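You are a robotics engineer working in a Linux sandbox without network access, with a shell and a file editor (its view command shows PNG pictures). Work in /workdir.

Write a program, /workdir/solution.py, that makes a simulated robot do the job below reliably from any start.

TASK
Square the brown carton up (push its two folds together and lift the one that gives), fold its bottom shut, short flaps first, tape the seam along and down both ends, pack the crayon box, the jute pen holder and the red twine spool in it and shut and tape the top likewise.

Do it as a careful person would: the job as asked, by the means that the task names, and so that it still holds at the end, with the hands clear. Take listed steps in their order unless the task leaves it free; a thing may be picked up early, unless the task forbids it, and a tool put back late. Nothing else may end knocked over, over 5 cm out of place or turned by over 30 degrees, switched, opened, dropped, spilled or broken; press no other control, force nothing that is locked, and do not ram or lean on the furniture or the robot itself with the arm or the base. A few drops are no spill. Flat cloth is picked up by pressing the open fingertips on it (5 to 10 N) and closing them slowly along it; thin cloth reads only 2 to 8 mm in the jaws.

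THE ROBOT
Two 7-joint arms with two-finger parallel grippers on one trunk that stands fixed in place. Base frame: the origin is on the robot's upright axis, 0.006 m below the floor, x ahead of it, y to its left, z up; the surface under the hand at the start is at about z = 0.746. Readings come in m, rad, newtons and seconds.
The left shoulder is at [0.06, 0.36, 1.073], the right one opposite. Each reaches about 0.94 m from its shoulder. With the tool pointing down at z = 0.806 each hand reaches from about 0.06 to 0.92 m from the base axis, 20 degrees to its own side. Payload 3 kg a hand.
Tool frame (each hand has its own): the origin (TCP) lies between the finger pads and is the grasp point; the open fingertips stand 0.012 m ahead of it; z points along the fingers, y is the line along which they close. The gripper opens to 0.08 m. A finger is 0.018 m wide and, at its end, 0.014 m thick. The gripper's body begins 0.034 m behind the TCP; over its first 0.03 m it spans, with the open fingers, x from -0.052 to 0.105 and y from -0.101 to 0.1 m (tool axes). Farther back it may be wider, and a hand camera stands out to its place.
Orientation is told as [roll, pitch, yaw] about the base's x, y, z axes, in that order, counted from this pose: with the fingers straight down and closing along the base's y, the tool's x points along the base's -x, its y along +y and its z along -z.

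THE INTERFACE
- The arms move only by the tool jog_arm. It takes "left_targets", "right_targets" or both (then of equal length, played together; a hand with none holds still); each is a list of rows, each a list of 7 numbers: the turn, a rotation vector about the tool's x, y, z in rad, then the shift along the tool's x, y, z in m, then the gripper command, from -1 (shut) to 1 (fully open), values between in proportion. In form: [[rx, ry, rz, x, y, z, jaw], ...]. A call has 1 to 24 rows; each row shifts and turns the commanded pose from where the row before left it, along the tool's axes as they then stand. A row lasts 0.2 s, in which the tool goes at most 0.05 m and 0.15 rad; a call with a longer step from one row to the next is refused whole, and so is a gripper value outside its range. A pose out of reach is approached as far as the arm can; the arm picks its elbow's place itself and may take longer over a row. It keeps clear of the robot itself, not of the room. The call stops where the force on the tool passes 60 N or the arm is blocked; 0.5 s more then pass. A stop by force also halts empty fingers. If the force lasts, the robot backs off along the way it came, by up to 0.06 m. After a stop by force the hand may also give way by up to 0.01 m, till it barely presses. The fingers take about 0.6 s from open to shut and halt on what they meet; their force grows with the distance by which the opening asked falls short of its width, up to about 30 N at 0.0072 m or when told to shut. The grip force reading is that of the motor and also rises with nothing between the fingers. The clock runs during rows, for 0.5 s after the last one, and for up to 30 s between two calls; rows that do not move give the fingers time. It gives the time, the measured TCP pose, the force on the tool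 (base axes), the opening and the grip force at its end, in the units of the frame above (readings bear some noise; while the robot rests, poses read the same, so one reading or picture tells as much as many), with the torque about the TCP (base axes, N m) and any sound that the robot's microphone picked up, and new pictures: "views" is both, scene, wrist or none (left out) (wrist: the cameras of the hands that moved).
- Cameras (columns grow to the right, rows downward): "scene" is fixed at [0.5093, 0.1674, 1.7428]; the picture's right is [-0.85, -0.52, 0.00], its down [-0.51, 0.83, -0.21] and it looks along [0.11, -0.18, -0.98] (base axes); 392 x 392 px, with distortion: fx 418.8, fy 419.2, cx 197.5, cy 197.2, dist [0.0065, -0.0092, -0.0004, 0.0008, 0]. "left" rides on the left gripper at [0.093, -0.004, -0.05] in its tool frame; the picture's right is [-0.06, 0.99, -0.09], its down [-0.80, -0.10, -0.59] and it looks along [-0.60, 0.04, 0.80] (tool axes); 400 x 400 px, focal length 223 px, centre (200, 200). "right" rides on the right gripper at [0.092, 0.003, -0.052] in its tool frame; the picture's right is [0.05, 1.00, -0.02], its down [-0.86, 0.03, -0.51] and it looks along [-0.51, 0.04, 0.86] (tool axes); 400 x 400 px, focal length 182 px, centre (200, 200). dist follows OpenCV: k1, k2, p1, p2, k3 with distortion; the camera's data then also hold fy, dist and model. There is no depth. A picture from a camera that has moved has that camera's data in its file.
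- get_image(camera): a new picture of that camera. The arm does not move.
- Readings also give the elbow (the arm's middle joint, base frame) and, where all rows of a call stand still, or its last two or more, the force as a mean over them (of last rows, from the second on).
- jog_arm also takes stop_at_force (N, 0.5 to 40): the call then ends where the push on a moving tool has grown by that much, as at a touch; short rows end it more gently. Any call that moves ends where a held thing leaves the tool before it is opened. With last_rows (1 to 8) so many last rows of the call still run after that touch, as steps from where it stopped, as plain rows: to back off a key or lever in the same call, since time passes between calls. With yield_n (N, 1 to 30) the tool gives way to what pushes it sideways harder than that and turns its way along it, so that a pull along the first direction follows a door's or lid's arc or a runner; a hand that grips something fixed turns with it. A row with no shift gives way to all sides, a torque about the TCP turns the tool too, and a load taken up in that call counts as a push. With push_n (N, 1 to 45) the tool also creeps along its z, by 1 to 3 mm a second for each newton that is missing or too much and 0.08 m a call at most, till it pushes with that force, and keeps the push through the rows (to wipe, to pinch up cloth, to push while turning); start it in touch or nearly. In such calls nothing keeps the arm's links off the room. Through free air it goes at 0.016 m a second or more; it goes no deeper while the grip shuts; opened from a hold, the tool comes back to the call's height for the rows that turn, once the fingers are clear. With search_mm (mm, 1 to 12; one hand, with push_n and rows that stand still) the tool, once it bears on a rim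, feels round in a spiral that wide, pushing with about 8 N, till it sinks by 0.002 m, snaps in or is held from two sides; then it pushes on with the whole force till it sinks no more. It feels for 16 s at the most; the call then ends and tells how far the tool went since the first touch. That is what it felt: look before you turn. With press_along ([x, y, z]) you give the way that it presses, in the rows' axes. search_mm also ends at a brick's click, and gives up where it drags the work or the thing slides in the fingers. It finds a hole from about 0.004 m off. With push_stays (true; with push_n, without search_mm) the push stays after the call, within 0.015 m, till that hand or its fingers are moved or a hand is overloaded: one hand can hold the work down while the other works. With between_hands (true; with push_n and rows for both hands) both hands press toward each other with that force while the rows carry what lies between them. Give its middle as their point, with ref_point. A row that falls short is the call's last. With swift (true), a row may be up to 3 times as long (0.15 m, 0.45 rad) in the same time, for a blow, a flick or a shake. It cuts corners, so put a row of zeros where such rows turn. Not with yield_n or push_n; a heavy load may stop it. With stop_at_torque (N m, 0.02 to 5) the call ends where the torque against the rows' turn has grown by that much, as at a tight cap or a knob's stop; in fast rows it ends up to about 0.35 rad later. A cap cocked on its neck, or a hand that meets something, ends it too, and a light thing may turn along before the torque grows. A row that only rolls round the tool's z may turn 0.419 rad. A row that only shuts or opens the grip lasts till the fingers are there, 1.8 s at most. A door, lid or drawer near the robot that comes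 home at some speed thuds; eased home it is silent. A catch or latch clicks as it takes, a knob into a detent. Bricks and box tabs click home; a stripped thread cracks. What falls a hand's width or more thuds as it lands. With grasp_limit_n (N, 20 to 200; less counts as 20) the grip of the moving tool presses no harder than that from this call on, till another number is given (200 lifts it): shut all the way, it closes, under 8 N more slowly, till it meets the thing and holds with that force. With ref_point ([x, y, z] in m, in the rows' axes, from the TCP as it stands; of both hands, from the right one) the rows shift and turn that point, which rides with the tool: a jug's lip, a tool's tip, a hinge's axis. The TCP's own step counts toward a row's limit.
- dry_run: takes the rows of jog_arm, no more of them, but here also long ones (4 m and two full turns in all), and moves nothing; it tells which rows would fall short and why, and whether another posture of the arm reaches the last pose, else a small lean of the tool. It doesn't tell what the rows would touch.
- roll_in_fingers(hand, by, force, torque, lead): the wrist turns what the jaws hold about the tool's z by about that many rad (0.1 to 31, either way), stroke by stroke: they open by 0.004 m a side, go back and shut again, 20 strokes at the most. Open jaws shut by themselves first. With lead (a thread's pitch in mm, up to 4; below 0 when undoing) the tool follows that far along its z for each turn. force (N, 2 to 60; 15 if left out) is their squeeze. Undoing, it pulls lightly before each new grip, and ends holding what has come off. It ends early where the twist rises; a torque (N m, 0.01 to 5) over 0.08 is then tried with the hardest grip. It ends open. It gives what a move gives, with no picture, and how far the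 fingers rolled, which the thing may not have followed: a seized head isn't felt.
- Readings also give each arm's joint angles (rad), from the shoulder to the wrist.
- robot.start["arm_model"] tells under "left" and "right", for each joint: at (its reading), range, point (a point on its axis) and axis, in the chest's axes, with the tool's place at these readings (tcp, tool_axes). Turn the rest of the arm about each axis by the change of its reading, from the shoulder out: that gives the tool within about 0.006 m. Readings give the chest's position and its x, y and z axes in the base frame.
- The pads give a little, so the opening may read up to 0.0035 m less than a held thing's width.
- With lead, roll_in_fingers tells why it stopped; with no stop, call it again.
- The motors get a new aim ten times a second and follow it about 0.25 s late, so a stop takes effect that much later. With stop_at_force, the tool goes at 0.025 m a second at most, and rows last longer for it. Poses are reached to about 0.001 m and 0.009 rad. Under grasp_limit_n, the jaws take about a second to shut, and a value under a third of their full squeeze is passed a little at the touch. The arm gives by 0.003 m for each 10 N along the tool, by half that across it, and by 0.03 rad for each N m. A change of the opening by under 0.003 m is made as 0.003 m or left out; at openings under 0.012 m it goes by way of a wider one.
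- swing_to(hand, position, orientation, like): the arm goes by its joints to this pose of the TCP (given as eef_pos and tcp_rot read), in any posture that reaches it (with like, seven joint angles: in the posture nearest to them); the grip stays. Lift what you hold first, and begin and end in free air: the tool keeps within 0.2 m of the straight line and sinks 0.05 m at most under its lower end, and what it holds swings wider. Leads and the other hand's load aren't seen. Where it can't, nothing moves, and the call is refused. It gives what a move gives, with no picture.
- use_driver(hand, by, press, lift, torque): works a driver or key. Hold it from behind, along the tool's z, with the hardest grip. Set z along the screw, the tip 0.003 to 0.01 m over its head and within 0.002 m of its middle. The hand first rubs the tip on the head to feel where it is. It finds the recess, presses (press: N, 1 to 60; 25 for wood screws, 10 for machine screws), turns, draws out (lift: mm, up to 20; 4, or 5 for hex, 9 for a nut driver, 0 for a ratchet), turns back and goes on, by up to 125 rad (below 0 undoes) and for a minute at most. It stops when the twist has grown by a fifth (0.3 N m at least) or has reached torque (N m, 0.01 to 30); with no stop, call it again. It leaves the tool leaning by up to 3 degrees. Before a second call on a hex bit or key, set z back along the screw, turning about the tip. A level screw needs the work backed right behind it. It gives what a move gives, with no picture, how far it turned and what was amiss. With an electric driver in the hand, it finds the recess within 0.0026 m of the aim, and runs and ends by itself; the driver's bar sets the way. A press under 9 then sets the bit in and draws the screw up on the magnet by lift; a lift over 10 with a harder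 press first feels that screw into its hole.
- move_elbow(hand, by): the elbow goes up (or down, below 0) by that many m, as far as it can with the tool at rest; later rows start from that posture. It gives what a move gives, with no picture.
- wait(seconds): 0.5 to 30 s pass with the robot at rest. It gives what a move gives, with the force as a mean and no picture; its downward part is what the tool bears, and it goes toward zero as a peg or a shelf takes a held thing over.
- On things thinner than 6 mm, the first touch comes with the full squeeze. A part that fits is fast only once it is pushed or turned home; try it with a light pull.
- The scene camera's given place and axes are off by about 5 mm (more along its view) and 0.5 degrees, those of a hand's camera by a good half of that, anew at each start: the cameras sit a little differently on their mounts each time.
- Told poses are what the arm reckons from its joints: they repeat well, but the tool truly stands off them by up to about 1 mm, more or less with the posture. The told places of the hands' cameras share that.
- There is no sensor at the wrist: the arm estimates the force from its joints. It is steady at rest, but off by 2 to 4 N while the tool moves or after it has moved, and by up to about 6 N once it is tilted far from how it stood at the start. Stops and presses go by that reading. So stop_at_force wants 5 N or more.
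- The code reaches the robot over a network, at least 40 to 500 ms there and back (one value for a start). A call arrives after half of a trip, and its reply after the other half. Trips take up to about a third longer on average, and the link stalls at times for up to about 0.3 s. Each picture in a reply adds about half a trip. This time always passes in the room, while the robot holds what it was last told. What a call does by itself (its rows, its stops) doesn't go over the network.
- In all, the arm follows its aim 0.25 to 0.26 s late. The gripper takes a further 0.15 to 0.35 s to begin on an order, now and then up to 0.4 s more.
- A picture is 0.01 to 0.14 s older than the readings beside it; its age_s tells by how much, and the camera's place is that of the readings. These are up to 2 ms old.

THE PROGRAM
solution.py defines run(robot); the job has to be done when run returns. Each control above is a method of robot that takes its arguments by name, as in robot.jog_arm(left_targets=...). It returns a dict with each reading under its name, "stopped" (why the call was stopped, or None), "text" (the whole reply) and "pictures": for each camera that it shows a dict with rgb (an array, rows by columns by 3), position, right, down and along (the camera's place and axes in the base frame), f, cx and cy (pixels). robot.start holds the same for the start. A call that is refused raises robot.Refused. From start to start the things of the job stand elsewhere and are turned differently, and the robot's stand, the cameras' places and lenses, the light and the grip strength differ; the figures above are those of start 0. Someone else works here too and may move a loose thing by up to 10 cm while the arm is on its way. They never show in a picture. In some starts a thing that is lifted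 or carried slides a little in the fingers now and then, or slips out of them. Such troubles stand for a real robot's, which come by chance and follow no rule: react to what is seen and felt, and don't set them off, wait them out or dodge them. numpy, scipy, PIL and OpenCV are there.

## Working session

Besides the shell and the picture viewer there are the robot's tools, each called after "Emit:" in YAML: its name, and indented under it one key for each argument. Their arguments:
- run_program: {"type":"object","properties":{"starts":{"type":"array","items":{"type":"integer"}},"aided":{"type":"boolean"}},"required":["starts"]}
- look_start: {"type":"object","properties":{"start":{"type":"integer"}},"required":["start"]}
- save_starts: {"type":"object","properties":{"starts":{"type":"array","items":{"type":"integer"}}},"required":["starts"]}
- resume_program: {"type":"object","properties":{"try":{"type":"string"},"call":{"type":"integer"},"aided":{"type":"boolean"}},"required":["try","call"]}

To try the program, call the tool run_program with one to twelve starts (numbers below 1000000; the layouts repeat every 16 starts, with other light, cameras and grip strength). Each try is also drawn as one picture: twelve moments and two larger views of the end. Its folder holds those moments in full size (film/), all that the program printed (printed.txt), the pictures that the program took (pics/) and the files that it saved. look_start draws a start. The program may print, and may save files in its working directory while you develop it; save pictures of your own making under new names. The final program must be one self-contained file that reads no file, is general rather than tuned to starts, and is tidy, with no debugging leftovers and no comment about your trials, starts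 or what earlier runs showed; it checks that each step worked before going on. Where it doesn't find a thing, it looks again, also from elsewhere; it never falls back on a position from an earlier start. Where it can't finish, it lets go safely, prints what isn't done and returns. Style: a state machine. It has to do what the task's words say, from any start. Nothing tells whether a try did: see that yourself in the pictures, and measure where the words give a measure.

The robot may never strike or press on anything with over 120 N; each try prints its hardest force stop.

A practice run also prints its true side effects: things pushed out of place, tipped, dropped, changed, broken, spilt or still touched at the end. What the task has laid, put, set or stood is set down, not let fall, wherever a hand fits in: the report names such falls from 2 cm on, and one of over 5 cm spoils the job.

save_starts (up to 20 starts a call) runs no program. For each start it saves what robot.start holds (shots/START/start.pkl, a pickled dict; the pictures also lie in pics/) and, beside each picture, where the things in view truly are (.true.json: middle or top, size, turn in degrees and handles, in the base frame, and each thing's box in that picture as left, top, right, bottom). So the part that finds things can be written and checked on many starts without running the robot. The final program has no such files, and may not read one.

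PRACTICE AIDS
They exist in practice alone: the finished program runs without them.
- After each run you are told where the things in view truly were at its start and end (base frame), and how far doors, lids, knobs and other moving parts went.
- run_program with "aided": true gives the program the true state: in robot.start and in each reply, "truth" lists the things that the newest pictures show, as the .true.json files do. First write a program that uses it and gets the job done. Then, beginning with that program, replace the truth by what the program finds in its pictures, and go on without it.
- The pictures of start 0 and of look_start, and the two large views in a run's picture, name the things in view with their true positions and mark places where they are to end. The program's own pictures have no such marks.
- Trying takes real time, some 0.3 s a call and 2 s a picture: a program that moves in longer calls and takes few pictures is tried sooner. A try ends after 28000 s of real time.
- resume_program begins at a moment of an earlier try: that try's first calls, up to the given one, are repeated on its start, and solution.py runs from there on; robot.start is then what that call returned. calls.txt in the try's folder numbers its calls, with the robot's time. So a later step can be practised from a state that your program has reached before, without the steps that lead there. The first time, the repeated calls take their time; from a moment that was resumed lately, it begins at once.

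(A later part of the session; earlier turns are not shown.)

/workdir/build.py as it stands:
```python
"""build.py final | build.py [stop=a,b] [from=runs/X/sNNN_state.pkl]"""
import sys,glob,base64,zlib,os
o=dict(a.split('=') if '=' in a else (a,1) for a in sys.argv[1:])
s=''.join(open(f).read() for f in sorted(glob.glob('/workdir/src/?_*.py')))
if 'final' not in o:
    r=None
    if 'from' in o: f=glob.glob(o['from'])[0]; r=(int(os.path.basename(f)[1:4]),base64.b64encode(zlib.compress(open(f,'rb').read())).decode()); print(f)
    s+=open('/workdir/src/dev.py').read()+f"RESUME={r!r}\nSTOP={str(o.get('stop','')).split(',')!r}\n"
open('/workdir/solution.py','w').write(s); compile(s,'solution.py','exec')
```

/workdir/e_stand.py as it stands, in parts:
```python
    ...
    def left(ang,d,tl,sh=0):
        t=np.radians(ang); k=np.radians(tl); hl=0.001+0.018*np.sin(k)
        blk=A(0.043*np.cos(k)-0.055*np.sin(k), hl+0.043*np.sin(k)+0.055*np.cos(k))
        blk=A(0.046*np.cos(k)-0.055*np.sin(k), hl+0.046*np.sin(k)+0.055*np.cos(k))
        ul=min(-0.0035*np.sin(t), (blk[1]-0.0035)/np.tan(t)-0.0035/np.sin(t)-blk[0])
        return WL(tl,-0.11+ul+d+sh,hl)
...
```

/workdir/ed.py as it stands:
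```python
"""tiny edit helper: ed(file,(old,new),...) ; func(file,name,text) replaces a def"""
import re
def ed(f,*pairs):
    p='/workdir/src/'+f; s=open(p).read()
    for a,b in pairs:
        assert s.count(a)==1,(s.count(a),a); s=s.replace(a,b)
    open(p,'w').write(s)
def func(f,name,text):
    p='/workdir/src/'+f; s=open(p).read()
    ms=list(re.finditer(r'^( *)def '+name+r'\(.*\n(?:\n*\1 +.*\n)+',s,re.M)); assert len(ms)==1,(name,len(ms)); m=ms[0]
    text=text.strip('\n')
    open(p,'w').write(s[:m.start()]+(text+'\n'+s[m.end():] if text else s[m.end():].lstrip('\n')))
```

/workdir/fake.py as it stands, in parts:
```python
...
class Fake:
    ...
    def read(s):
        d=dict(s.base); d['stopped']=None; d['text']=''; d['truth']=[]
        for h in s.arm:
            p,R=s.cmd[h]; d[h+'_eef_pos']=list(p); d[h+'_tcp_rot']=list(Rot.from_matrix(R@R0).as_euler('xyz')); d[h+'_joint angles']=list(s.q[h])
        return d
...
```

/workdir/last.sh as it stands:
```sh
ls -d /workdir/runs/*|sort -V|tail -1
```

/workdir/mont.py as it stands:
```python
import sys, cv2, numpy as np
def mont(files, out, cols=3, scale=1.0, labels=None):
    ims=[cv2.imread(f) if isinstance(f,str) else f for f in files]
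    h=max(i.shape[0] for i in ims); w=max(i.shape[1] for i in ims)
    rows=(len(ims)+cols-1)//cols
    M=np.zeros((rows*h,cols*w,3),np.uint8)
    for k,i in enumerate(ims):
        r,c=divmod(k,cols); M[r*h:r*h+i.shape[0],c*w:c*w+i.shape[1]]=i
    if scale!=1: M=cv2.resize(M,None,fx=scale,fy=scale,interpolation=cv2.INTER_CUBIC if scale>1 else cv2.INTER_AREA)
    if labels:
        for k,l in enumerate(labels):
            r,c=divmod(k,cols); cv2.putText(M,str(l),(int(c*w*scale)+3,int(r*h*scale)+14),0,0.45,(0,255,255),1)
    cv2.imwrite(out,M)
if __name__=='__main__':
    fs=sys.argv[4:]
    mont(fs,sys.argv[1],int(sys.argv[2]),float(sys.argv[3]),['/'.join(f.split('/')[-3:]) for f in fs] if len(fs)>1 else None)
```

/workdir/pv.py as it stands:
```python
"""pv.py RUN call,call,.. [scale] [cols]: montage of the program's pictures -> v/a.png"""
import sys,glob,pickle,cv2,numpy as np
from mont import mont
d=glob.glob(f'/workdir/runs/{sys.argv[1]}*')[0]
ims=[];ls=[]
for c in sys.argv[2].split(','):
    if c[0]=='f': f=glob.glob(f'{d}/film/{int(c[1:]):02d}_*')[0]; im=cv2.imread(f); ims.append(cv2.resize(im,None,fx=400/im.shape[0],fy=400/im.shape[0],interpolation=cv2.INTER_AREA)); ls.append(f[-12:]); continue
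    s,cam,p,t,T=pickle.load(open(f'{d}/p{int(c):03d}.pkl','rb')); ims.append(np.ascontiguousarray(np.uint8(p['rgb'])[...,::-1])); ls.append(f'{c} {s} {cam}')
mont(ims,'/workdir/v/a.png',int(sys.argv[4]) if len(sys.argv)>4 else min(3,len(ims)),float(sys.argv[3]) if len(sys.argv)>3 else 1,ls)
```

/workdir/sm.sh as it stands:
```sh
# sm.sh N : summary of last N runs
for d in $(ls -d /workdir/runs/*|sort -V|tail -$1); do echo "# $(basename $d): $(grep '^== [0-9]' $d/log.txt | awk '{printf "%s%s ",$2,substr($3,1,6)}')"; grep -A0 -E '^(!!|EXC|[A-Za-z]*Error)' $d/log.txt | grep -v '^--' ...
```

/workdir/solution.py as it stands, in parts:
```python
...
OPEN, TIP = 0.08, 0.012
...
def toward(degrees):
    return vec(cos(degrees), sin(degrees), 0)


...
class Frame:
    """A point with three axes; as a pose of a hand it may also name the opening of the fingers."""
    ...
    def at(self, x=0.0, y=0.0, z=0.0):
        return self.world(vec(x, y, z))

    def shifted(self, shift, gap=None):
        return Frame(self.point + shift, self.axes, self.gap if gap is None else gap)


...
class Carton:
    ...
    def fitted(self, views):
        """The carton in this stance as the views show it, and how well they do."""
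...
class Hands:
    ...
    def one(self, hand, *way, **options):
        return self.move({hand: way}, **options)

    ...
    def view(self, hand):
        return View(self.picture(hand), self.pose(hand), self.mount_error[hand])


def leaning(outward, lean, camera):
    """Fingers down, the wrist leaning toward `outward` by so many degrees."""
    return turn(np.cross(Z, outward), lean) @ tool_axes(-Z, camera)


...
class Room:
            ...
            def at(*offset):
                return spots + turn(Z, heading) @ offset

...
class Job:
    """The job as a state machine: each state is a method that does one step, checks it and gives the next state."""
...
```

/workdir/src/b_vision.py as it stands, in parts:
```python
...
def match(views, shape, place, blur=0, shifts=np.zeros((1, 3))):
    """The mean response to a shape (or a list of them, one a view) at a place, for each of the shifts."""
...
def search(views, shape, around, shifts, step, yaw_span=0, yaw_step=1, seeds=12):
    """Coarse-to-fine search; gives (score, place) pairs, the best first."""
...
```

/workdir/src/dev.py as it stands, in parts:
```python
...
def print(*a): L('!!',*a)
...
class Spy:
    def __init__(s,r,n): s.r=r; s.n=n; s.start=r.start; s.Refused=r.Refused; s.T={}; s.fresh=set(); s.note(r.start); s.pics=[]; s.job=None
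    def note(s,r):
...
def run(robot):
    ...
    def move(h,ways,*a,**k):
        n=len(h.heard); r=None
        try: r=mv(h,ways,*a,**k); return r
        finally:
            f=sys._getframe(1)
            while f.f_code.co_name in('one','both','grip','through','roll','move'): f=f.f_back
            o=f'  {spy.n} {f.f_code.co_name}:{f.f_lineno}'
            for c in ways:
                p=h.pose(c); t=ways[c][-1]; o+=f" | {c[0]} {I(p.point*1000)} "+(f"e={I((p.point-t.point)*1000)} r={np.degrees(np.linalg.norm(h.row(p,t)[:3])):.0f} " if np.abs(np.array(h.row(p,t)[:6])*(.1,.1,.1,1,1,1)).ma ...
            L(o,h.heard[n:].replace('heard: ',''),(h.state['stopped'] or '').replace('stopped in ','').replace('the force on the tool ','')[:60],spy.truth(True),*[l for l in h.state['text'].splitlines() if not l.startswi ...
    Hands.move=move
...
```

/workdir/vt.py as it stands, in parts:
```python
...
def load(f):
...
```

```bash
cd /workdir && cat > lg.sh <<'E'
# lg.sh RUN from to : log lines by call number
awk -v a=$2 -v b=$3 '{n=($1=="=="||$1==">")?$2:$1; if(n+0>0)c=n+0; if(c>=a&&c<=b)print}' /workdir/runs/$1*/log.txt | grep -v ' rest:.*g=80 *$' | sed 's/  */ /g; s/:[0-9]* |/ |/' | cut -c1-${4:-200}
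E
bash lg.sh 049_start17 42 64; echo; bash lg.sh 049_start17 203 257 | grep -v 'take |.*g=7[0-9] $'
```

```text
 42 slide | l 574,70,861 F=1,-1,-1 g=60 | r 575,-150,860 F=0,0,2 g=60 wall:578,-115,758/0
== 42 slide t=73 LW=2
 > 47 see_flat 578,-39,748/-0.9
== 47 square t=77 LW=2
 48 square | l 581,162,761 F=0,-1,2 g=41 | r 576,-192,772 F=1,-1,3 g=80 
 49 square | l 581,155,761 e=0,11,0 r=1 F=-1,25,3 g=41 | r 577,-182,793 e=1,-10,0 r=1 F=1,-26,3 g=80 LW=10 wall:579,-112,779/0
 50 square | l 581,147,761 e=0,3,-1 r=0 F=2,6,0 g=41 | r 576,-160,862 F=1,-6,3 g=80 LW=40 wall:579,-89,849/0
 51 square | l 582,146,765 F=-1,5,0 g=41 | r 578,-78,915 F=2,-7,2 g=80 LW=85 wall:581,-7,902/0
 52 square | l 582,152,764 F=-1,5,-2 g=41 | r 578,-58,916 e=1,-1,3 r=1 F=-2,-5,10 g=80 LW=93 wall:581,12,902/0 leaflet:928,-21,880/-90
 53 square | l 581,154,770 e=-2,-139,-244 r=1 F=0,1,0 g=41 row 2 (left hand): passed its limit at 60 N (the readings ar LW=91 stops so far: 1, the hardest at 60 N
!! square: stopped in row 2 (left hand): the force on the tool passed its limit at 60 N (the readings are from after the stop); the commanded pose is now the measured one
 54 retrace | l 583,152,766 e=2,2,3 r=1 F=0,5,2 g=41 LW=92 stops so far: 1, the hardest at 60 N
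 55 retrace | l 581,144,764 F=2,2,0 g=41 | r 578,-77,920 e=0,-2,3 r=1 F=0,-4,4 g=80 LW=86 wall:580,-7,904/0 stops so far: 1, the hardest at 60 N
 56 retrace | l 581,144,761 F=0,0,1 g=41 | r 576,-159,868 e=0,-2,5 r=1 F=1,-2,2 g=80 LW=38 wall:579,-100,845/0 stops so far: 1, the hardest at 60 N
 57 retrace | l 581,143,761 F=1,0,1 g=41 | r 576,-174,798 e=1,-3,6 r=1 F=0,-3,2 g=80 LW=14 wall:578,-124,787/0 stops so far: 1, the hardest at 60 N
 58 retrace | l 581,163,761 F=0,-3,0 g=41 | r 576,-196,778 e=0,-3,6 r=1 F=-1,-1,3 g=80 LW=6 wall:579,-131,767/0 stops so far: 1, the hardest at 60 N
 59 retrace | l 446,112,1048 F=2,-1,0 g=80 | r 446,-192,1054 e=0,1,5 r=1 F=1,-1,1 g=80 LW=11 wall:579,-128,781/0 stops so far: 1, the hardest at 60 N
== 59 recover t=112 LW=11
== 59 slide t=112 LW=11
 60 rest | l 450,114,1048 F=-1,-4,0 g=80 | r 448,-190,1054 e=0,1,6 r=1 F=2,-1,2 g=80 stops so far: 1, the hardest at 60 N
 > 64 see_flat 581,-54,748/0.3

 > 203 fitted 0.51 along 571,-6,748/2.8 (3, 0, -48, -48) skew -2 moved -1,0 err -1,0
== 203 pack t=414 BB=90 FB=90 LB=90 RB=90 BT=-48 FT=-48 LW=88 carton:578,-83,802/-177/t90 wall:565,70,802/0
 204 pack | r 488,-370,1068 F=1,-2,2 g=80 stops so far: 1, the hardest at 60 N
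 206 take | l 759,320,903 F=-2,-2,1 g=72 stops so far: 1, the hardest at 60 N
 > 207 find crayon box 0.36 757,287,748/-97.0
 > 207 polish 758,287,748/-97.4 [50.3 23.9 23.2]
 208 take | l 763,320,817 F=0,-1,1 g=72 stops so far: 1, the hardest at 60 N
 209 take | l 762,320,773 F=1,0,3 g=72 stops so far: 1, the hardest at 60 N
 210 take | l 762,320,772 F=1,0,3 g=46 stops so far: 1, the hardest at 60 N
 211 pack | l 570,16,958 F=0,0,0 g=46 box:571,-15,937/-87/t15 stops so far: 1, the hardest at 60 N
 212 put | l 570,17,817 F=-1,-2,3 g=46 box:571,-15,795/-87/t15 stops so far: 1, the hardest at 60 N
 213 put | l 570,17,796 F=-1,0,6 g=46 box:571,-15,775/-88/t14 stops so far: 1, the hardest at 60 N
 214 put | l 570,17,796 F=-1,-2,2 g=60 box:571,-13,764/-88 stops so far: 1, the hardest at 60 N
 215 put | l 569,17,994 F=1,-1,-1 g=60 stops so far: 1, the hardest at 60 N
 216 rest | l 435,140,1088 F=0,-2,-1 g=80 | r 450,-166,1088 F=3,-2,1 g=80 stops so far: 1, the hardest at 60 N
 > 220 fitted 0.51 along 571,-7,748/3.1 (3, 0, -48, -48) skew -2 moved 0,-1 err 0,0
== 220 pack t=446 BB=90 FB=90 LB=90 RB=90 BT=-48 FT=-48 LW=88
 221 pack | r 491,-370,1069 F=1,-2,1 g=80 stops so far: 1, the hardest at 60 N
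 223 take | l 664,365,911 F=-1,-2,0 g=71 stops so far: 1, the hardest at 60 N
 > 224 find twine spool 0.59 668,367,748/-2.3
 > 224 polish 667,367,748/-3.5 [24.1 43. ]
 225 take | l 667,367,826 F=0,-2,2 g=71 stops so far: 1, the hardest at 60 N
 226 take | l 667,366,782 F=1,-2,2 g=71 stops so far: 1, the hardest at 60 N
 227 take | l 667,366,781 F=2,-3,2 g=49 stops so far: 1, the hardest at 60 N
 228 pack | l 570,24,946 F=0,-1,0 g=49 spool:569,24,933/-151 stops so far: 1, the hardest at 60 N
 229 put | l 570,24,828 F=0,-1,0 g=49 spool:569,23,815/-151 stops so far: 1, the hardest at 60 N
 230 put | l 570,23,811 e=0,-1,5 r=0 F=-1,-2,4 g=49 row 8 (left hand): changed by as much as was asked; the comm spool:569,23,798/-151 stops so far: 1, the hardest at 60 N
 231 put | l 570,23,811 F=-1,-2,3 g=63 stops so far: 1, the hardest at 60 N
 232 put | l 569,24,1011 F=0,-1,0 g=63 stops so far: 1, the hardest at 60 N
 233 rest | l 435,140,1087 F=1,-1,-1 g=80 | r 452,-166,1088 F=1,-1,3 g=80 stops so far: 1, the hardest at 60 N
 > 237 fitted 0.50 along 570,-7,748/3.0 (3, 0, -48, -48) skew -2 moved -1,0 err -1,0
== 237 pack t=476 BB=90 FB=90 LB=90 RB=90 BT=-48 FT=-48 LW=88
 238 pack | r 488,-372,1068 F=1,-1,3 g=80 stops so far: 1, the hardest at 60 N
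 240 take | l 494,435,939 F=0,-2,2 g=80 stops so far: 1, the hardest at 60 N
 > 241 find pen holder 0.52 495,433,748/-2.3
 > 241 polish 494,434,748/-6.5 [27.6 73.5]
 242 take | l 495,434,855 F=-1,-2,2 g=80 holder:475,385,783/74 stops so far: 1, the hardest at 60 N
 243 take | l 494,434,809 F=0,-1,3 g=80 stops so far: 1, the hardest at 60 N
 244 take | l 494,434,809 F=0,-1,3 g=0 stops so far: 1, the hardest at 60 N
!! pack: the fingers did not get the pen holder
 245 retrace | l 494,434,809 F=0,-1,3 g=78 stops so far: 1, the hardest at 60 N
 246 retrace | l 494,434,854 F=-2,-1,-1 g=78 stops so far: 1, the hardest at 60 N
 247 retrace | l 494,434,939 F=-1,0,-1 g=78 stops so far: 1, the hardest at 60 N
== 247 recover t=497 BB=90 FB=90 LB=90 RB=90 BT=-48 FT=-48 LW=88
 248 rest | l 434,140,1089 F=-1,-1,0 g=78 | r 449,-165,1089 F=0,-1,2 g=80 stops so far: 1, the hardest at 60 N
 > 252 fitted 0.50 along 571,-7,748/3.0 (3, 0, -48, -48) skew -2 moved 1,0 err -1,0
== 252 pack t=501 BB=90 FB=90 LB=90 RB=90 BT=-48 FT=-48 LW=88
 253 pack | r 490,-372,1068 F=0,-2,3 g=80 stops so far: 1, the hardest at 60 N
 255 take | l 494,435,942 F=0,-1,1 g=78 stops so far: 1, the hardest at 60 N
 > 256 find pen holder 0.54 475,388,748/-2.3
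 > 256 polish 475,386,748/-1.6 [27.9 70.4]
```

```bash
cd /workdir && sed -i "s/'hardest','stopped'/'hardest','stop'/" src/dev.py && sed -i "s/| sed 's/| sed 's\/stops so far.*\/\/; s/" lg.sh && bash lg.sh 049_start18 111 165 150 | awk 'NR<24 || NR%3==0'; echo; bash lg.sh 049_start19 100 137 130
```

```text
 > 111 fitted 0.47 along 573,-4,738/-2.5 (90, 87, 48, 45) skew 3 moved 0,0 err -1,0
== 111 tape t=228 BB=45 FB=45 LB=89 RB=91 LW=87 carton:568,-81,866/-1/t90 wall:579,72,866/0
 112 tape | l 454,273,1137 F=0,-2,1 g=80 
 114 take | r 513,-435,897 F=0,0,0 g=60 
 > 115 find tape gun 0.70 510,-431,738/-10.9
 > 115 polish 510,-431,738/-11.1 []
 116 take | r 510,-431,812 F=1,1,1 g=60 
 117 take | r 510,-431,767 F=0,1,1 g=60 
 118 take | r 510,-431,767 F=0,0,1 g=22 T=0.03 
 119 tape | r 510,-431,816 F=0,0,-3 g=22 T=0.17 gun:555,-423,815/-11
 121 tape | r 765,-12,1182 F=1,-1,-3 g=22 T=-0.25 gun:779,-11,1138/175/t90
 122 hold_seam | l 503,-1,993 F=0,-1,1 g=80 
 123 hold_seam | l 504,-2,933 e=1,-1,9 r=0 F=0,-3,16 g=78 BB=90 FB=90 LB=90
 124 lay_strip | r 765,-12,1047 F=1,1,-3 g=22 T=-0.25 gun:779,-12,1003/175/t90
 125 press_roller | r 756,-12,1047 F=1,1,-4 g=22 T=-0.26 gun:769,-11,1003/175/t90
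 126 press_roller | r 752,-12,1047 F=1,1,-4 g=22 T=-0.22 gun:765,-11,1003/175/t90
 127 press_roller | r 750,-11,1047 F=2,1,-4 g=22 T=-0.17 
 128 press_roller | r 748,-12,1046 F=2,1,-3 g=22 T=-0.28 gun:761,-11,1002/175/t90
 129 press_roller | r 746,-12,1047 F=3,2,-4 g=22 T=-0.49 
 130 press_roller | r 744,-11,1046 F=4,0,-3 g=22 T=-0.75 
 131 press_roller | r 743,-12,1046 e=2,0,0 r=2 F=5,0,-3 g=22 T=-0.92 
 132 press_roller | r 741,-12,1047 e=3,-1,1 r=2 F=6,0,-4 g=22 T=-0.97 gun:756,-11,1004/172/t90
 133 press_roller | r 739,-12,1047 e=3,-1,1 r=2 F=7,0,-4 g=22 T=-1.04 
 134 press_roller | r 738,-12,1047 e=3,-1,1 r=2 F=8,0,-3 g=22 T=-1.10 
 137 lay_strip | r 657,-9,1115 e=3,-1,2 r=3 F=10,0,1 g=29 LW=88 gun:690,-9,1078/-2/t90
 141 hold_seam | l 633,-6,994 F=0,-2,-1 g=80 
 144 press_roller | r 304,9,1037 F=1,1,-3 g=22 T=-0.04 gun:356,7,1026/-3/t90
 147 press_roller | r 311,9,1037 F=1,1,-3 g=22 T=0.02 
 150 press_roller | r 318,8,1037 F=1,0,-2 g=22 T=0.17 gun:370,7,1027/-3/t90
 153 press_roller | r 323,8,1037 F=1,0,-3 g=22 T=0.06 gun:376,7,1027/-3/t90
 156 press_roller | r 330,8,1036 F=1,0,-3 g=22 T=-0.02 
 159 press_roller | r 335,8,1037 F=0,1,-3 g=22 T=0.03 
 162 press_roller | r 341,7,1037 F=1,1,-3 g=22 T=0.04 gun:393,5,1027/-3/t90
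 164 leave_seam | l 643,234,1044 F=0,-3,0 g=80 

 100 tape | r 774,-7,1181 F=0,1,-2 g=22 T=-0.04 gun:787,-7,1136/178/t90
 101 hold_seam | l 511,9,994 F=1,0,0 g=80 
 102 hold_seam | l 512,7,933 e=1,-2,9 r=1 F=-1,-1,17 g=79 BB=90 FB=90 LB=91
 103 lay_strip | r 773,-6,1046 F=0,2,-3 g=22 T=-0.06 gun:787,-6,1001/178/t90
 104 press_roller | r 763,-6,1047 F=1,2,-3 g=22 T=-0.09 gun:777,-6,1002/179/t90
 105 press_roller | r 759,-5,1046 F=1,2,-2 g=22 T=-0.10 gun:773,-5,1002/179/t90
 106 press_roller | r 757,-5,1047 F=0,2,-2 g=22 T=-0.05 
 107 press_roller | r 755,-5,1046 F=1,2,-2 g=22 T=-0.35 gun:769,-5,1001/180/t90
 108 press_roller | r 754,-5,1046 F=4,2,-2 g=22 T=-0.63 gun:768,-5,1002/-180/t90
 109 press_roller | r 752,-5,1048 F=5,2,-2 g=22 T=-0.91 
 110 lay_strip | r 768,-7,1092 F=4,1,-2 g=22 T=-0.84 rip, rip gun:779,-7,1046/180/t89
 111 lay_strip | r 757,-6,1109 e=3,-1,6 r=2 F=8,1,9 g=22 T=-0.89 rip gun:768,-5,1063/176/t90
 112 lay_strip | r 663,1,1117 e=0,1,4 r=0 F=2,2,7 g=22 T=0.04 rip, rip gun:680,1,1073/-162/t90
 113 leave_seam | l 526,248,1044 F=1,-1,-1 g=80 gun:680,1,1073/-170/t90
 115 lay_strip | r 353,18,1065 F=0,1,1 g=22 T=-0.18 rip, rip, rip, rip gun:398,16,1054/-4/t90
 116 hold_seam | l 642,2,994 F=2,-1,-1 g=80 rip 
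 117 hold_seam | l 642,2,933 e=1,0,9 r=0 F=-5,1,16 g=80 
 118 lay_strip | r 311,21,1060 F=1,1,-3 g=22 T=0.18 gun:357,19,1054/-4/t90
 119 press_roller | r 312,21,1037 F=1,2,-2 g=22 T=0.25 gun:358,19,1030/-4/t90
 120 press_roller | r 314,20,1037 F=-2,2,-1 g=22 T=0.48 
 121 press_roller | r 316,21,1037 F=-4,3,-2 g=22 T=0.70 rip gun:362,19,1030/-4/t90
 122 press_roller | r 317,20,1037 F=-7,2,-2 g=22 T=0.85 
 123 lay_strip | r 316,21,990 F=-5,2,-1 g=22 T=0.53 rip gun:363,19,983/-4/t90
 124 lay_strip | r 378,17,1037 e=-3,1,0 r=2 F=-6,3,-2 g=22 T=1.15 snap gun:417,15,1011/-5/t89
 125 lay_strip | r 354,18,1037 F=1,1,-3 g=22 T=0.15 gun:393,16,1012/-5/t90
 126 tape | r 515,-292,1067 F=0,0,-5 g=22 T=-0.02 gun:559,-277,1067/-3
 127 leave_seam | l 655,240,1044 F=1,0,0 g=80 
 128 tape | r 682,-344,1046 F=0,1,-5 g=22 T=0.00 gun:725,-327,1045/0
 129 put | r 681,-343,786 F=0,1,-4 g=22 T=-0.09 gun:724,-326,785/0
 130 put | r 680,-343,767 F=0,1,-2 g=22 T=-0.01 row 8 (right hand): changed by as much as was asked; the com gun:724,-326,766/0
 131 put | r 680,-343,767 F=1,1,0 g=36 
 132 put | r 680,-343,966 F=1,1,0 g=36 
 > 137 fitted 0.42 along 583,4,738/-3.6 (48, 84, 51, 108) skew 1 moved 1,-1 err 1,0
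!! tape: the strip is not whole
== 137 recover t=350 BB=90 FB=90 LB=91 RB=94 FT=1 LW=87
```

```bash
cd /workdir && bash lg.sh 049_start20 327 335 170; bash lg.sh 049_start20 350 354 150; echo; bash lg.sh 049_start20 276 303 120 | grep -v hold_seam; echo;  bash lg.sh 049_start17 382 429 130 | grep -E 'gun:|>' | awk 'NR<8 || NR%3==0'
```

```text
 > 327 fitted 0.36 along 582,1,732/-6.2 (87, 87, 108, 48) skew -2 moved 0,0 err -1,0
== 327 tape t=667 BB=90 FB=90 LB=90 RB=90 BT=90 FT=90 LT=90 RT=91 LW=87
 328 tape | l 484,287,1072 F=0,0,-1 g=80 
 330 take | r 656,-414,891 F=1,1,2 g=60 
 > 331 find tape gun 0.69 654,-414,732/35.8
 > 331 polish 655,-413,732/35.9 []
 332 take | r 654,-413,806 F=1,-1,1 g=60 
 333 take | r 654,-414,761 F=-1,0,3 g=60 
 334 take | r 654,-414,761 F=-2,1,4 g=22 T=-0.12 
 335 tape | r 654,-413,810 F=-1,2,1 g=0 row 6 (right hand): the held thing left the tool; the comman gun:684,-379,760/37
!! tape: stopped in row 6 (right hand): the held thing left the tool; the commanded pose is now the measured one
== 335 recover t=682 BB=90 FB=90 LB=90 RB=90 BT=90 FT=90 LT=90 RT=91 LW=87
 350 tape | l 478,282,1071 F=1,0,1 g=80 
 352 take | r 655,-413,891 F=-1,0,1 g=60 
 > 353 find tape gun 0.69 659,-419,732/36.8
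 > 353 polish 659,-419,732/36.9 []
 354 take | r 660,-419,806 F=-1,1,2 g=60 

 276 tape | r 774,-16,1101 F=-1,1,-6 g=22 T=-0.19 gun:788,-16,1057/171/t90
 279 lay_strip | r 774,-16,967 F=-2,1,-4 g=22 T=-0.21 gun:787,-16,923/172/t90
 280 press_roller | r 764,-14,967 F=-2,1,-3 g=22 T=-0.28 gun:777,-14,923/173/t90
 281 press_roller | r 760,-14,966 F=-1,1,-6 g=22 T=-0.28 gun:773,-14,922/173/t90
 282 press_roller | r 758,-14,967 F=-2,1,-5 g=22 T=-0.21 
 283 press_roller | r 756,-13,967 F=0,1,-4 g=22 T=-0.49 
 284 press_roller | r 755,-14,967 F=2,1,-4 g=22 T=-0.93 gun:769,-14,923/173/t90
 285 press_roller | r 753,-14,967 F=2,1,-4 g=22 T=-1.22 rip 
 286 lay_strip | r 769,-15,1012 F=2,1,-5 g=22 T=-0.96 snap, rip, rip gun:779,-15,967/175/t90
 287 lay_strip | r 754,-13,1028 e=0,1,5 r=1 F=-2,1,4 g=22 T=0.22 rip gun:763,-13,982/175/t90
 288 lay_strip | r 663,-5,1037 e=0,2,4 r=0 F=0,0,6 g=22 T=-0.10 rip, rip gun:680,-5,993/167/t90
 289 leave_seam | l 532,246,964 F=1,-1,0 g=80 
 291 lay_strip | r 354,20,984 F=-2,1,0 g=22 T=-0.33 rip, rip, rip, riprip, rip gun:399,17,974/-5/t90
 294 lay_strip | r 312,24,980 F=-2,4,-4 g=22 T=0.05 gun:359,21,973/-5/t90
 295 press_roller | r 313,23,957 F=-2,2,-5 g=22 T=-0.03 gun:359,20,950/-5/t90
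 296 press_roller | r 316,23,957 F=-2,2,-7 g=22 T=0.05 
 297 press_roller | r 318,23,957 F=-4,3,-7 g=22 T=0.35 gun:364,21,950/-5/t90
 298 press_roller | r 319,24,957 F=-7,2,-6 g=22 T=0.56 rip 
 299 lay_strip | r 318,23,910 F=-6,0,-2 g=22 T=0.39 rip gun:365,20,903/-5/t90
 300 lay_strip | r 380,18,957 F=-10,3,-3 g=22 T=0.70 snap, rip, snap, rip, snap, rip, snap, rip gun:419,16,931/-5/t90
 301 lay_strip | r 355,20,957 F=-1,3,-4 g=22 T=-0.11 gun:394,18,932/-5/t90
 302 tape | r 508,-294,1062 F=-3,-1,-2 g=22 T=-0.09 gun:553,-280,1062/-5
 303 leave_seam | l 661,235,964 F=0,0,1 g=80 

 > 382 fitted 0.45 along 575,-4,748/-0.2 (84, 84, 48, 108) skew -3 moved 0,0 err -2,1
 > 386 find tape gun 0.71 558,-326,748/-37.0
 > 386 polish 558,-326,748/-36.8 []
 390 tape | r 559,-326,826 F=1,-2,-3 g=22 T=0.18 gun:603,-338,825/-37 
 392 tape | r 767,-4,1119 F=3,-2,-2 g=22 T=0.16 gun:780,-4,1074/-178/t90 
 395 lay_strip | r 767,-5,983 F=2,-3,-2 g=22 T=0.38 gun:781,-4,939/178/t90 
 396 press_roller | r 757,-4,984 F=3,-3,-3 g=22 T=0.43 gun:770,-4,939/179/t90 
 400 press_roller | r 748,-5,984 F=7,-1,-2 g=22 T=-0.36 gun:762,-4,940/177/t90 
 404 lay_strip | r 656,-3,1053 e=0,1,4 r=1 F=3,-2,6 g=22 T=0.46 rip, rip gun:673,-3,1009/173/t90 
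 411 press_roller | r 304,-3,974 F=2,-1,-1 g=22 T=0.47 gun:350,-2,967/0/t90 
 416 lay_strip | r 372,-2,974 e=-2,1,1 r=2 F=-8,-3,1 g=22 T=1.56 snap, rip, snap, rip, snap gun:410,-2,948/0/t90 
 420 tape | r 558,-327,1057 F=2,-2,-2 g=22 T=0.05 gun:603,-339,1056/-37/t1 
 > 429 fitted 0.45 along 576,-4,748/-0.6 (84, 84, 75, 108) skew -3 moved 2,0 err -1,1
```

```bash
cd /workdir
python3 - <<'E'
s=open('build.py').read()
s=s.replace("""open('/workdir/solution.py','w')""","""if 'x' in o: s+=open(o['x']).read()
open('/workdir/solution.py','w')""")
open('build.py','w').write(s)
E
cat > x.py <<'E'
def _x(self,first):
    h=self.hands; p=self.carton.place
    h.one('right',Frame(p.at(-0.1,-0.35,0.35),h.aim['right'].axes))
    o=toward(p.yaw+25); h.one('left',Frame(p.point+0.19*o+0.19*Z,leaning(o,10,o),OPEN).shifted(0.1*Z),Frame(p.point+0.19*o+0.19*Z,leaning(o,10,o),OPEN)); h.view('left')
    o=toward(p.yaw+165); h.one('left',h.aim['left'].shifted(0.08*Z),Frame(p.point+0.2*o+0.25*Z,leaning(o,10,o),OPEN),Frame(p.point+0.2*o+0.16*Z,leaning(o,10,o),OPEN)); h.view('left')
Job.run=_x
E
python3 build.py from=runs/049_start20/s313_recover.pkl x=x.py
```

```text
runs/049_start20/s313_recover.pkl
```

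Emit:
resume_program:
  try: "049_start20"
  call: 313
  aided: true

```text
start 20: the program ran to its end; ended at 652 s after 3 calls; force stops 0; side effects: none; picture: runs/050_start20/film.png
truly, at the start (base frame, m): brown carton middle [0.601, 0.001, 0.732], turned -69.0 degrees; crayon box middle [0.729, 0.299, 0.743], turned 104.0 degrees; brown carton inside top [0.557, -0.016, 0.809], turned -69.0 degrees; jute pen holder middle [0.537, 0.234, 0.764], turned -150.0 degrees; red twine spool middle [0.622, 0.339, 0.753], turned 15.0 degrees; brown carton back bottom flap middle [0.57, -0.172, 0.741], turned to 0.0 degrees (shut 90.0, open 0.0); brown carton back wall middle [0.655, -0.139, 0.741], turned to 178.0 degrees (shut 90.0, open 0.0); brown carton front bottom flap middle [0.516, -0.032, 0.732], turned to 0.0 degrees (shut 90.0, open 0.0); brown carton left bottom flap middle [0.507, 0.002, 0.739], turned to 0.0 degrees (shut 90.0, open 0.0); brown carton back top flap middle [0.74, -0.106, 0.741], turned to 0.0 degrees (shut 90.0, open 0.0); brown carton left wall middle [0.589, 0.033, 0.739], turned to 2.0 degrees (shut 90.0, open 0.0); red tape gun middle [0.677, -0.371, 0.76], turned 35.0 degrees; brown carton front top flap middle [0.686, 0.034, 0.732], turned to 0.0 degrees (shut 90.0, open 0.0); brown carton left top flap middle [0.67, 0.065, 0.739], turned to 0.0 degrees (shut 90.0, open 0.0)
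truly, at the end (base frame, m): brown carton middle [0.579, -0.076, 0.785], turned 174.0 degrees; brown carton left top flap middle [0.657, -0.008, 0.835], turned to 90.2 degrees (shut 90.0, open 0.0); brown carton left wall middle [0.695, -0.01, 0.785], turned to 87.4 degrees (shut 90.0, open 0.0); brown carton back top flap middle [0.584, 0.04, 0.838], turned to 90.3 degrees (shut 90.0, open 0.0); brown carton front top flap middle [0.583, -0.038, 0.838], turned to 90.3 degrees (shut 90.0, open 0.0); brown carton back wall middle [0.588, 0.078, 0.785], turned to 92.6 degrees (shut 90.0, open 0.0); carton leaflet middle [1.01, 0.008, 0.863], turned -102.0 degrees; brown carton right top flap middle [0.51, 0.01, 0.834], turned to 91.0 degrees (shut 90.0, open 0.0); brown carton right wall middle [0.472, 0.012, 0.785], turned to 87.4 degrees (shut 90.0, open 0.0); red tape gun middle [0.681, -0.374, 0.76], turned 36.0 degrees
truly, parts that move: brown carton back bottom flap turns from 90 (shut) to 0 (open) degrees: 0 at the start, -1.4 to 90.4 on the way, 90 at the end; brown carton back wall turns from 90 (shut) to 0 (open) degrees: 178 at the start, 85.1 to 178 on the way, 92.6 at the end; brown carton front bottom flap turns from 90 (shut) to 0 (open) degrees: 0 at the start, -1.4 to 90.3 on the way, 90 at the end; brown carton left bottom flap turns from 90 (shut) to 0 (open) degrees: 0 at the start, 0 to 165.2 on the way, 89.7 at the end; brown carton back top flap turns from 90 (shut) to 0 (open) degrees: 0 at the start, -95.6 to 90.3 on the way, 90.3 at the end; brown carton left wall turns from 90 (shut) to 0 (open) degrees: 2 at the start, 2 to 94.9 on the way, 87.4 at the end; brown carton front top flap turns from 90 (shut) to 0 (open) degrees: 0 at the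 start, -96.4 to 90.4 on the way, 90.3 at the end; brown carton left top flap turns from 90 (shut) to 0 (open) degrees: 0 at the start, 0 to 170.5 on the way, 90.2 at the end
```

```bash
cd /workdir && ls $(./last.sh)/p*.pkl; python3 pv.py 050 316,318 1.6
```

```text
/workdir/runs/050_start20/p316.pklTraceback (most recent call last):
  File "/workdir/pv.py", line 8, in <module>
    s,cam,p,t,T=pickle.load(open(f'{d}/p{int(c):03d}.pkl','rb')); ims.append(np.ascontiguousarray(np.uint8(p['rgb'])[...,::-1])); ls.append(f'{c} {s} {cam}')
                ~~~~~~~~~~~^^^^^^^^^^^^^^^^^^^^^^^^^^^^^^^^^^^^^
EOFError: Ran out of input
```

View /workdir/v/a.png

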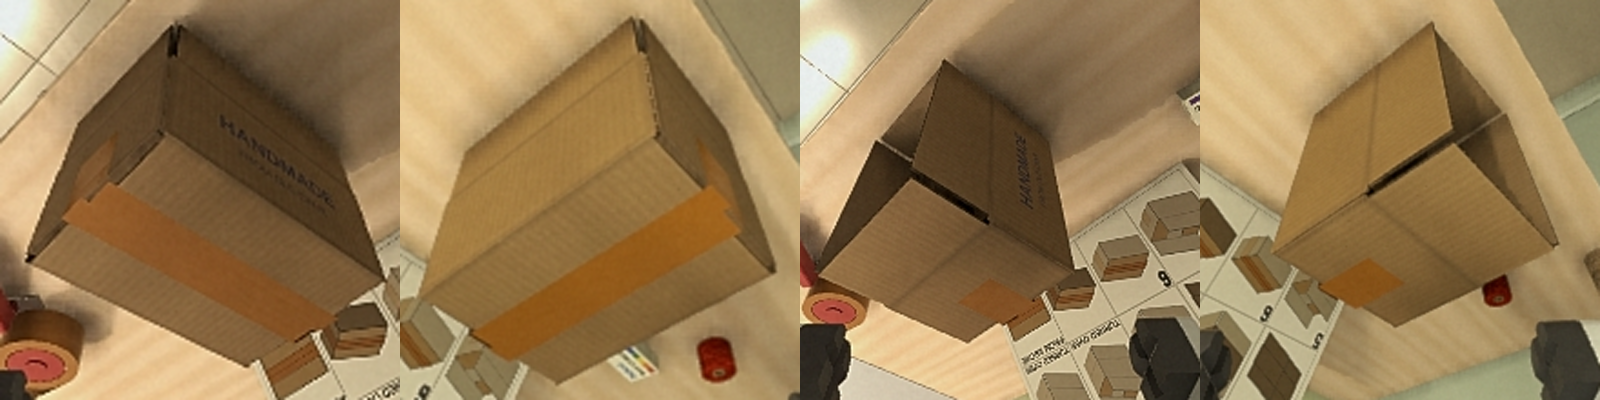

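```bash
cd /workdir && sed -i "s/s.job=None/s.job=None; s.state='x'/" src/dev.py && python3 - <<'E'
import pickle,cv2,numpy as np,glob
from mont import mont
ims=[cv2.resize(cv2.imread(sorted(glob.glob('runs/050_start20/pics/*left.png'))[-1]),(560,560),interpolation=cv2.INTER_CUBIC)]
for f,(x,y,w) in (('runs/049_start20/p312.pkl',(100,140,180)),):
    p=pickle.load(open(f,'rb'))[2]; im=np.uint8(p['rgb'])[y:y+w,x:x+w,::-1]; ims.append(cv2.resize(im,(560,560),interpolation=cv2.INTER_CUBIC))
mont(ims,'v/a.png',2)
E
```

```text
(no output)
```

View /workdir/v/a.png

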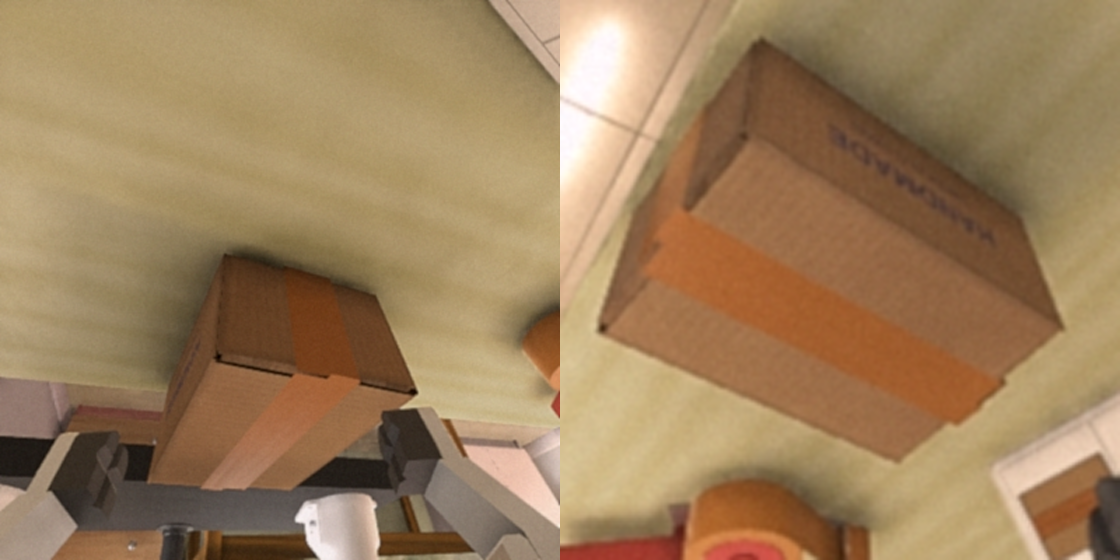

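```bash
cd /workdir && cat > snd.py <<'E'
import sys,glob,re
for r in sys.argv[1:]:
  for d in sorted(glob.glob(f'runs/{r}*')):
    o=''
    for l in open(d+'/log.txt'):
        if re.match(r'== \d+ tape',l): o+=f"\n{d[5:]} {l.split()[1]}{'T' if re.search(r'LT=[89]',l) else 'B'}:"
        m=re.findall('rip|snap|thud',l) if l.startswith('  ') and '>' not in l else 0
        if m is not 0 and 'lay_strip' in l: m=m[1:]
        if m: o+=f" {l.split()[0]}{l.split()[1][0]}[{''.join(x[0].upper() if x!='rip' else 'r' for x in m)}]"
    print(o[1:])
E
python3 snd.py 049 2>/dev/null
```

```text
049_start17 125B: 145l[rr] 146l[r] 147l[rr] 150l[rrrr] 156p[r] 159l[r] 160l[S]
049_start17 320T: 339p[r] 340l[Srr] 341l[r] 342l[rr] 345l[rrrrrr] 350p[r] 354l[rSr] 355l[S]
049_start17 382T: 397p[r] 402l[r] 403l[r] 404l[rr] 407l[rrrrrr] 413p[r] 415l[r] 416l[SrSrS]
049_start18 111B: 135l[rr] 136l[r] 138l[STT]
049_start19 90B: 110l[rr] 111l[r] 112l[rr] 115l[rrrr] 116h[r] 121p[r] 123l[r] 124l[S]
049_start19 151B: 171l[rr] 172l[r] 173l[rr] 176l[rrrrr] 179l[r] 182p[r] 184l[r] 185l[S]
049_start19 212B: 232l[r] 233l[r] 234l[rr] 237l[rrrrr] 239h[r] 242p[r] 245l[r] 246l[S]
049_start19 273B: 294l[rr] 295l[r] 296l[rr] 299l[rrrr] 300h[r] 305p[r] 307l[r] 308l[S]
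049_start20 89B: 108p[r] 109l[r] 110l[r] 111l[rr] 114l[rrrr] 119p[r] 123l[r] 124l[S]
049_start20 266T: 285p[r] 286l[Srr] 287l[r] 288l[rr] 291l[rrrrrr] 298p[r] 299l[r] 300l[SrSrSrSr]
049_start20 327T:
049_start20 349T: 367p[r] 369l[Srr] 370l[r] 371l[rr] 374l[rrrrrr] 381p[r] 383l[r] 384l[SrS]
049_start20 411T: 429p[r] 430l[Srr] 431l[r] 432l[rr] 435l[rrrrrr] 442p[r] 443l[r] 444l[SrSrS]
```

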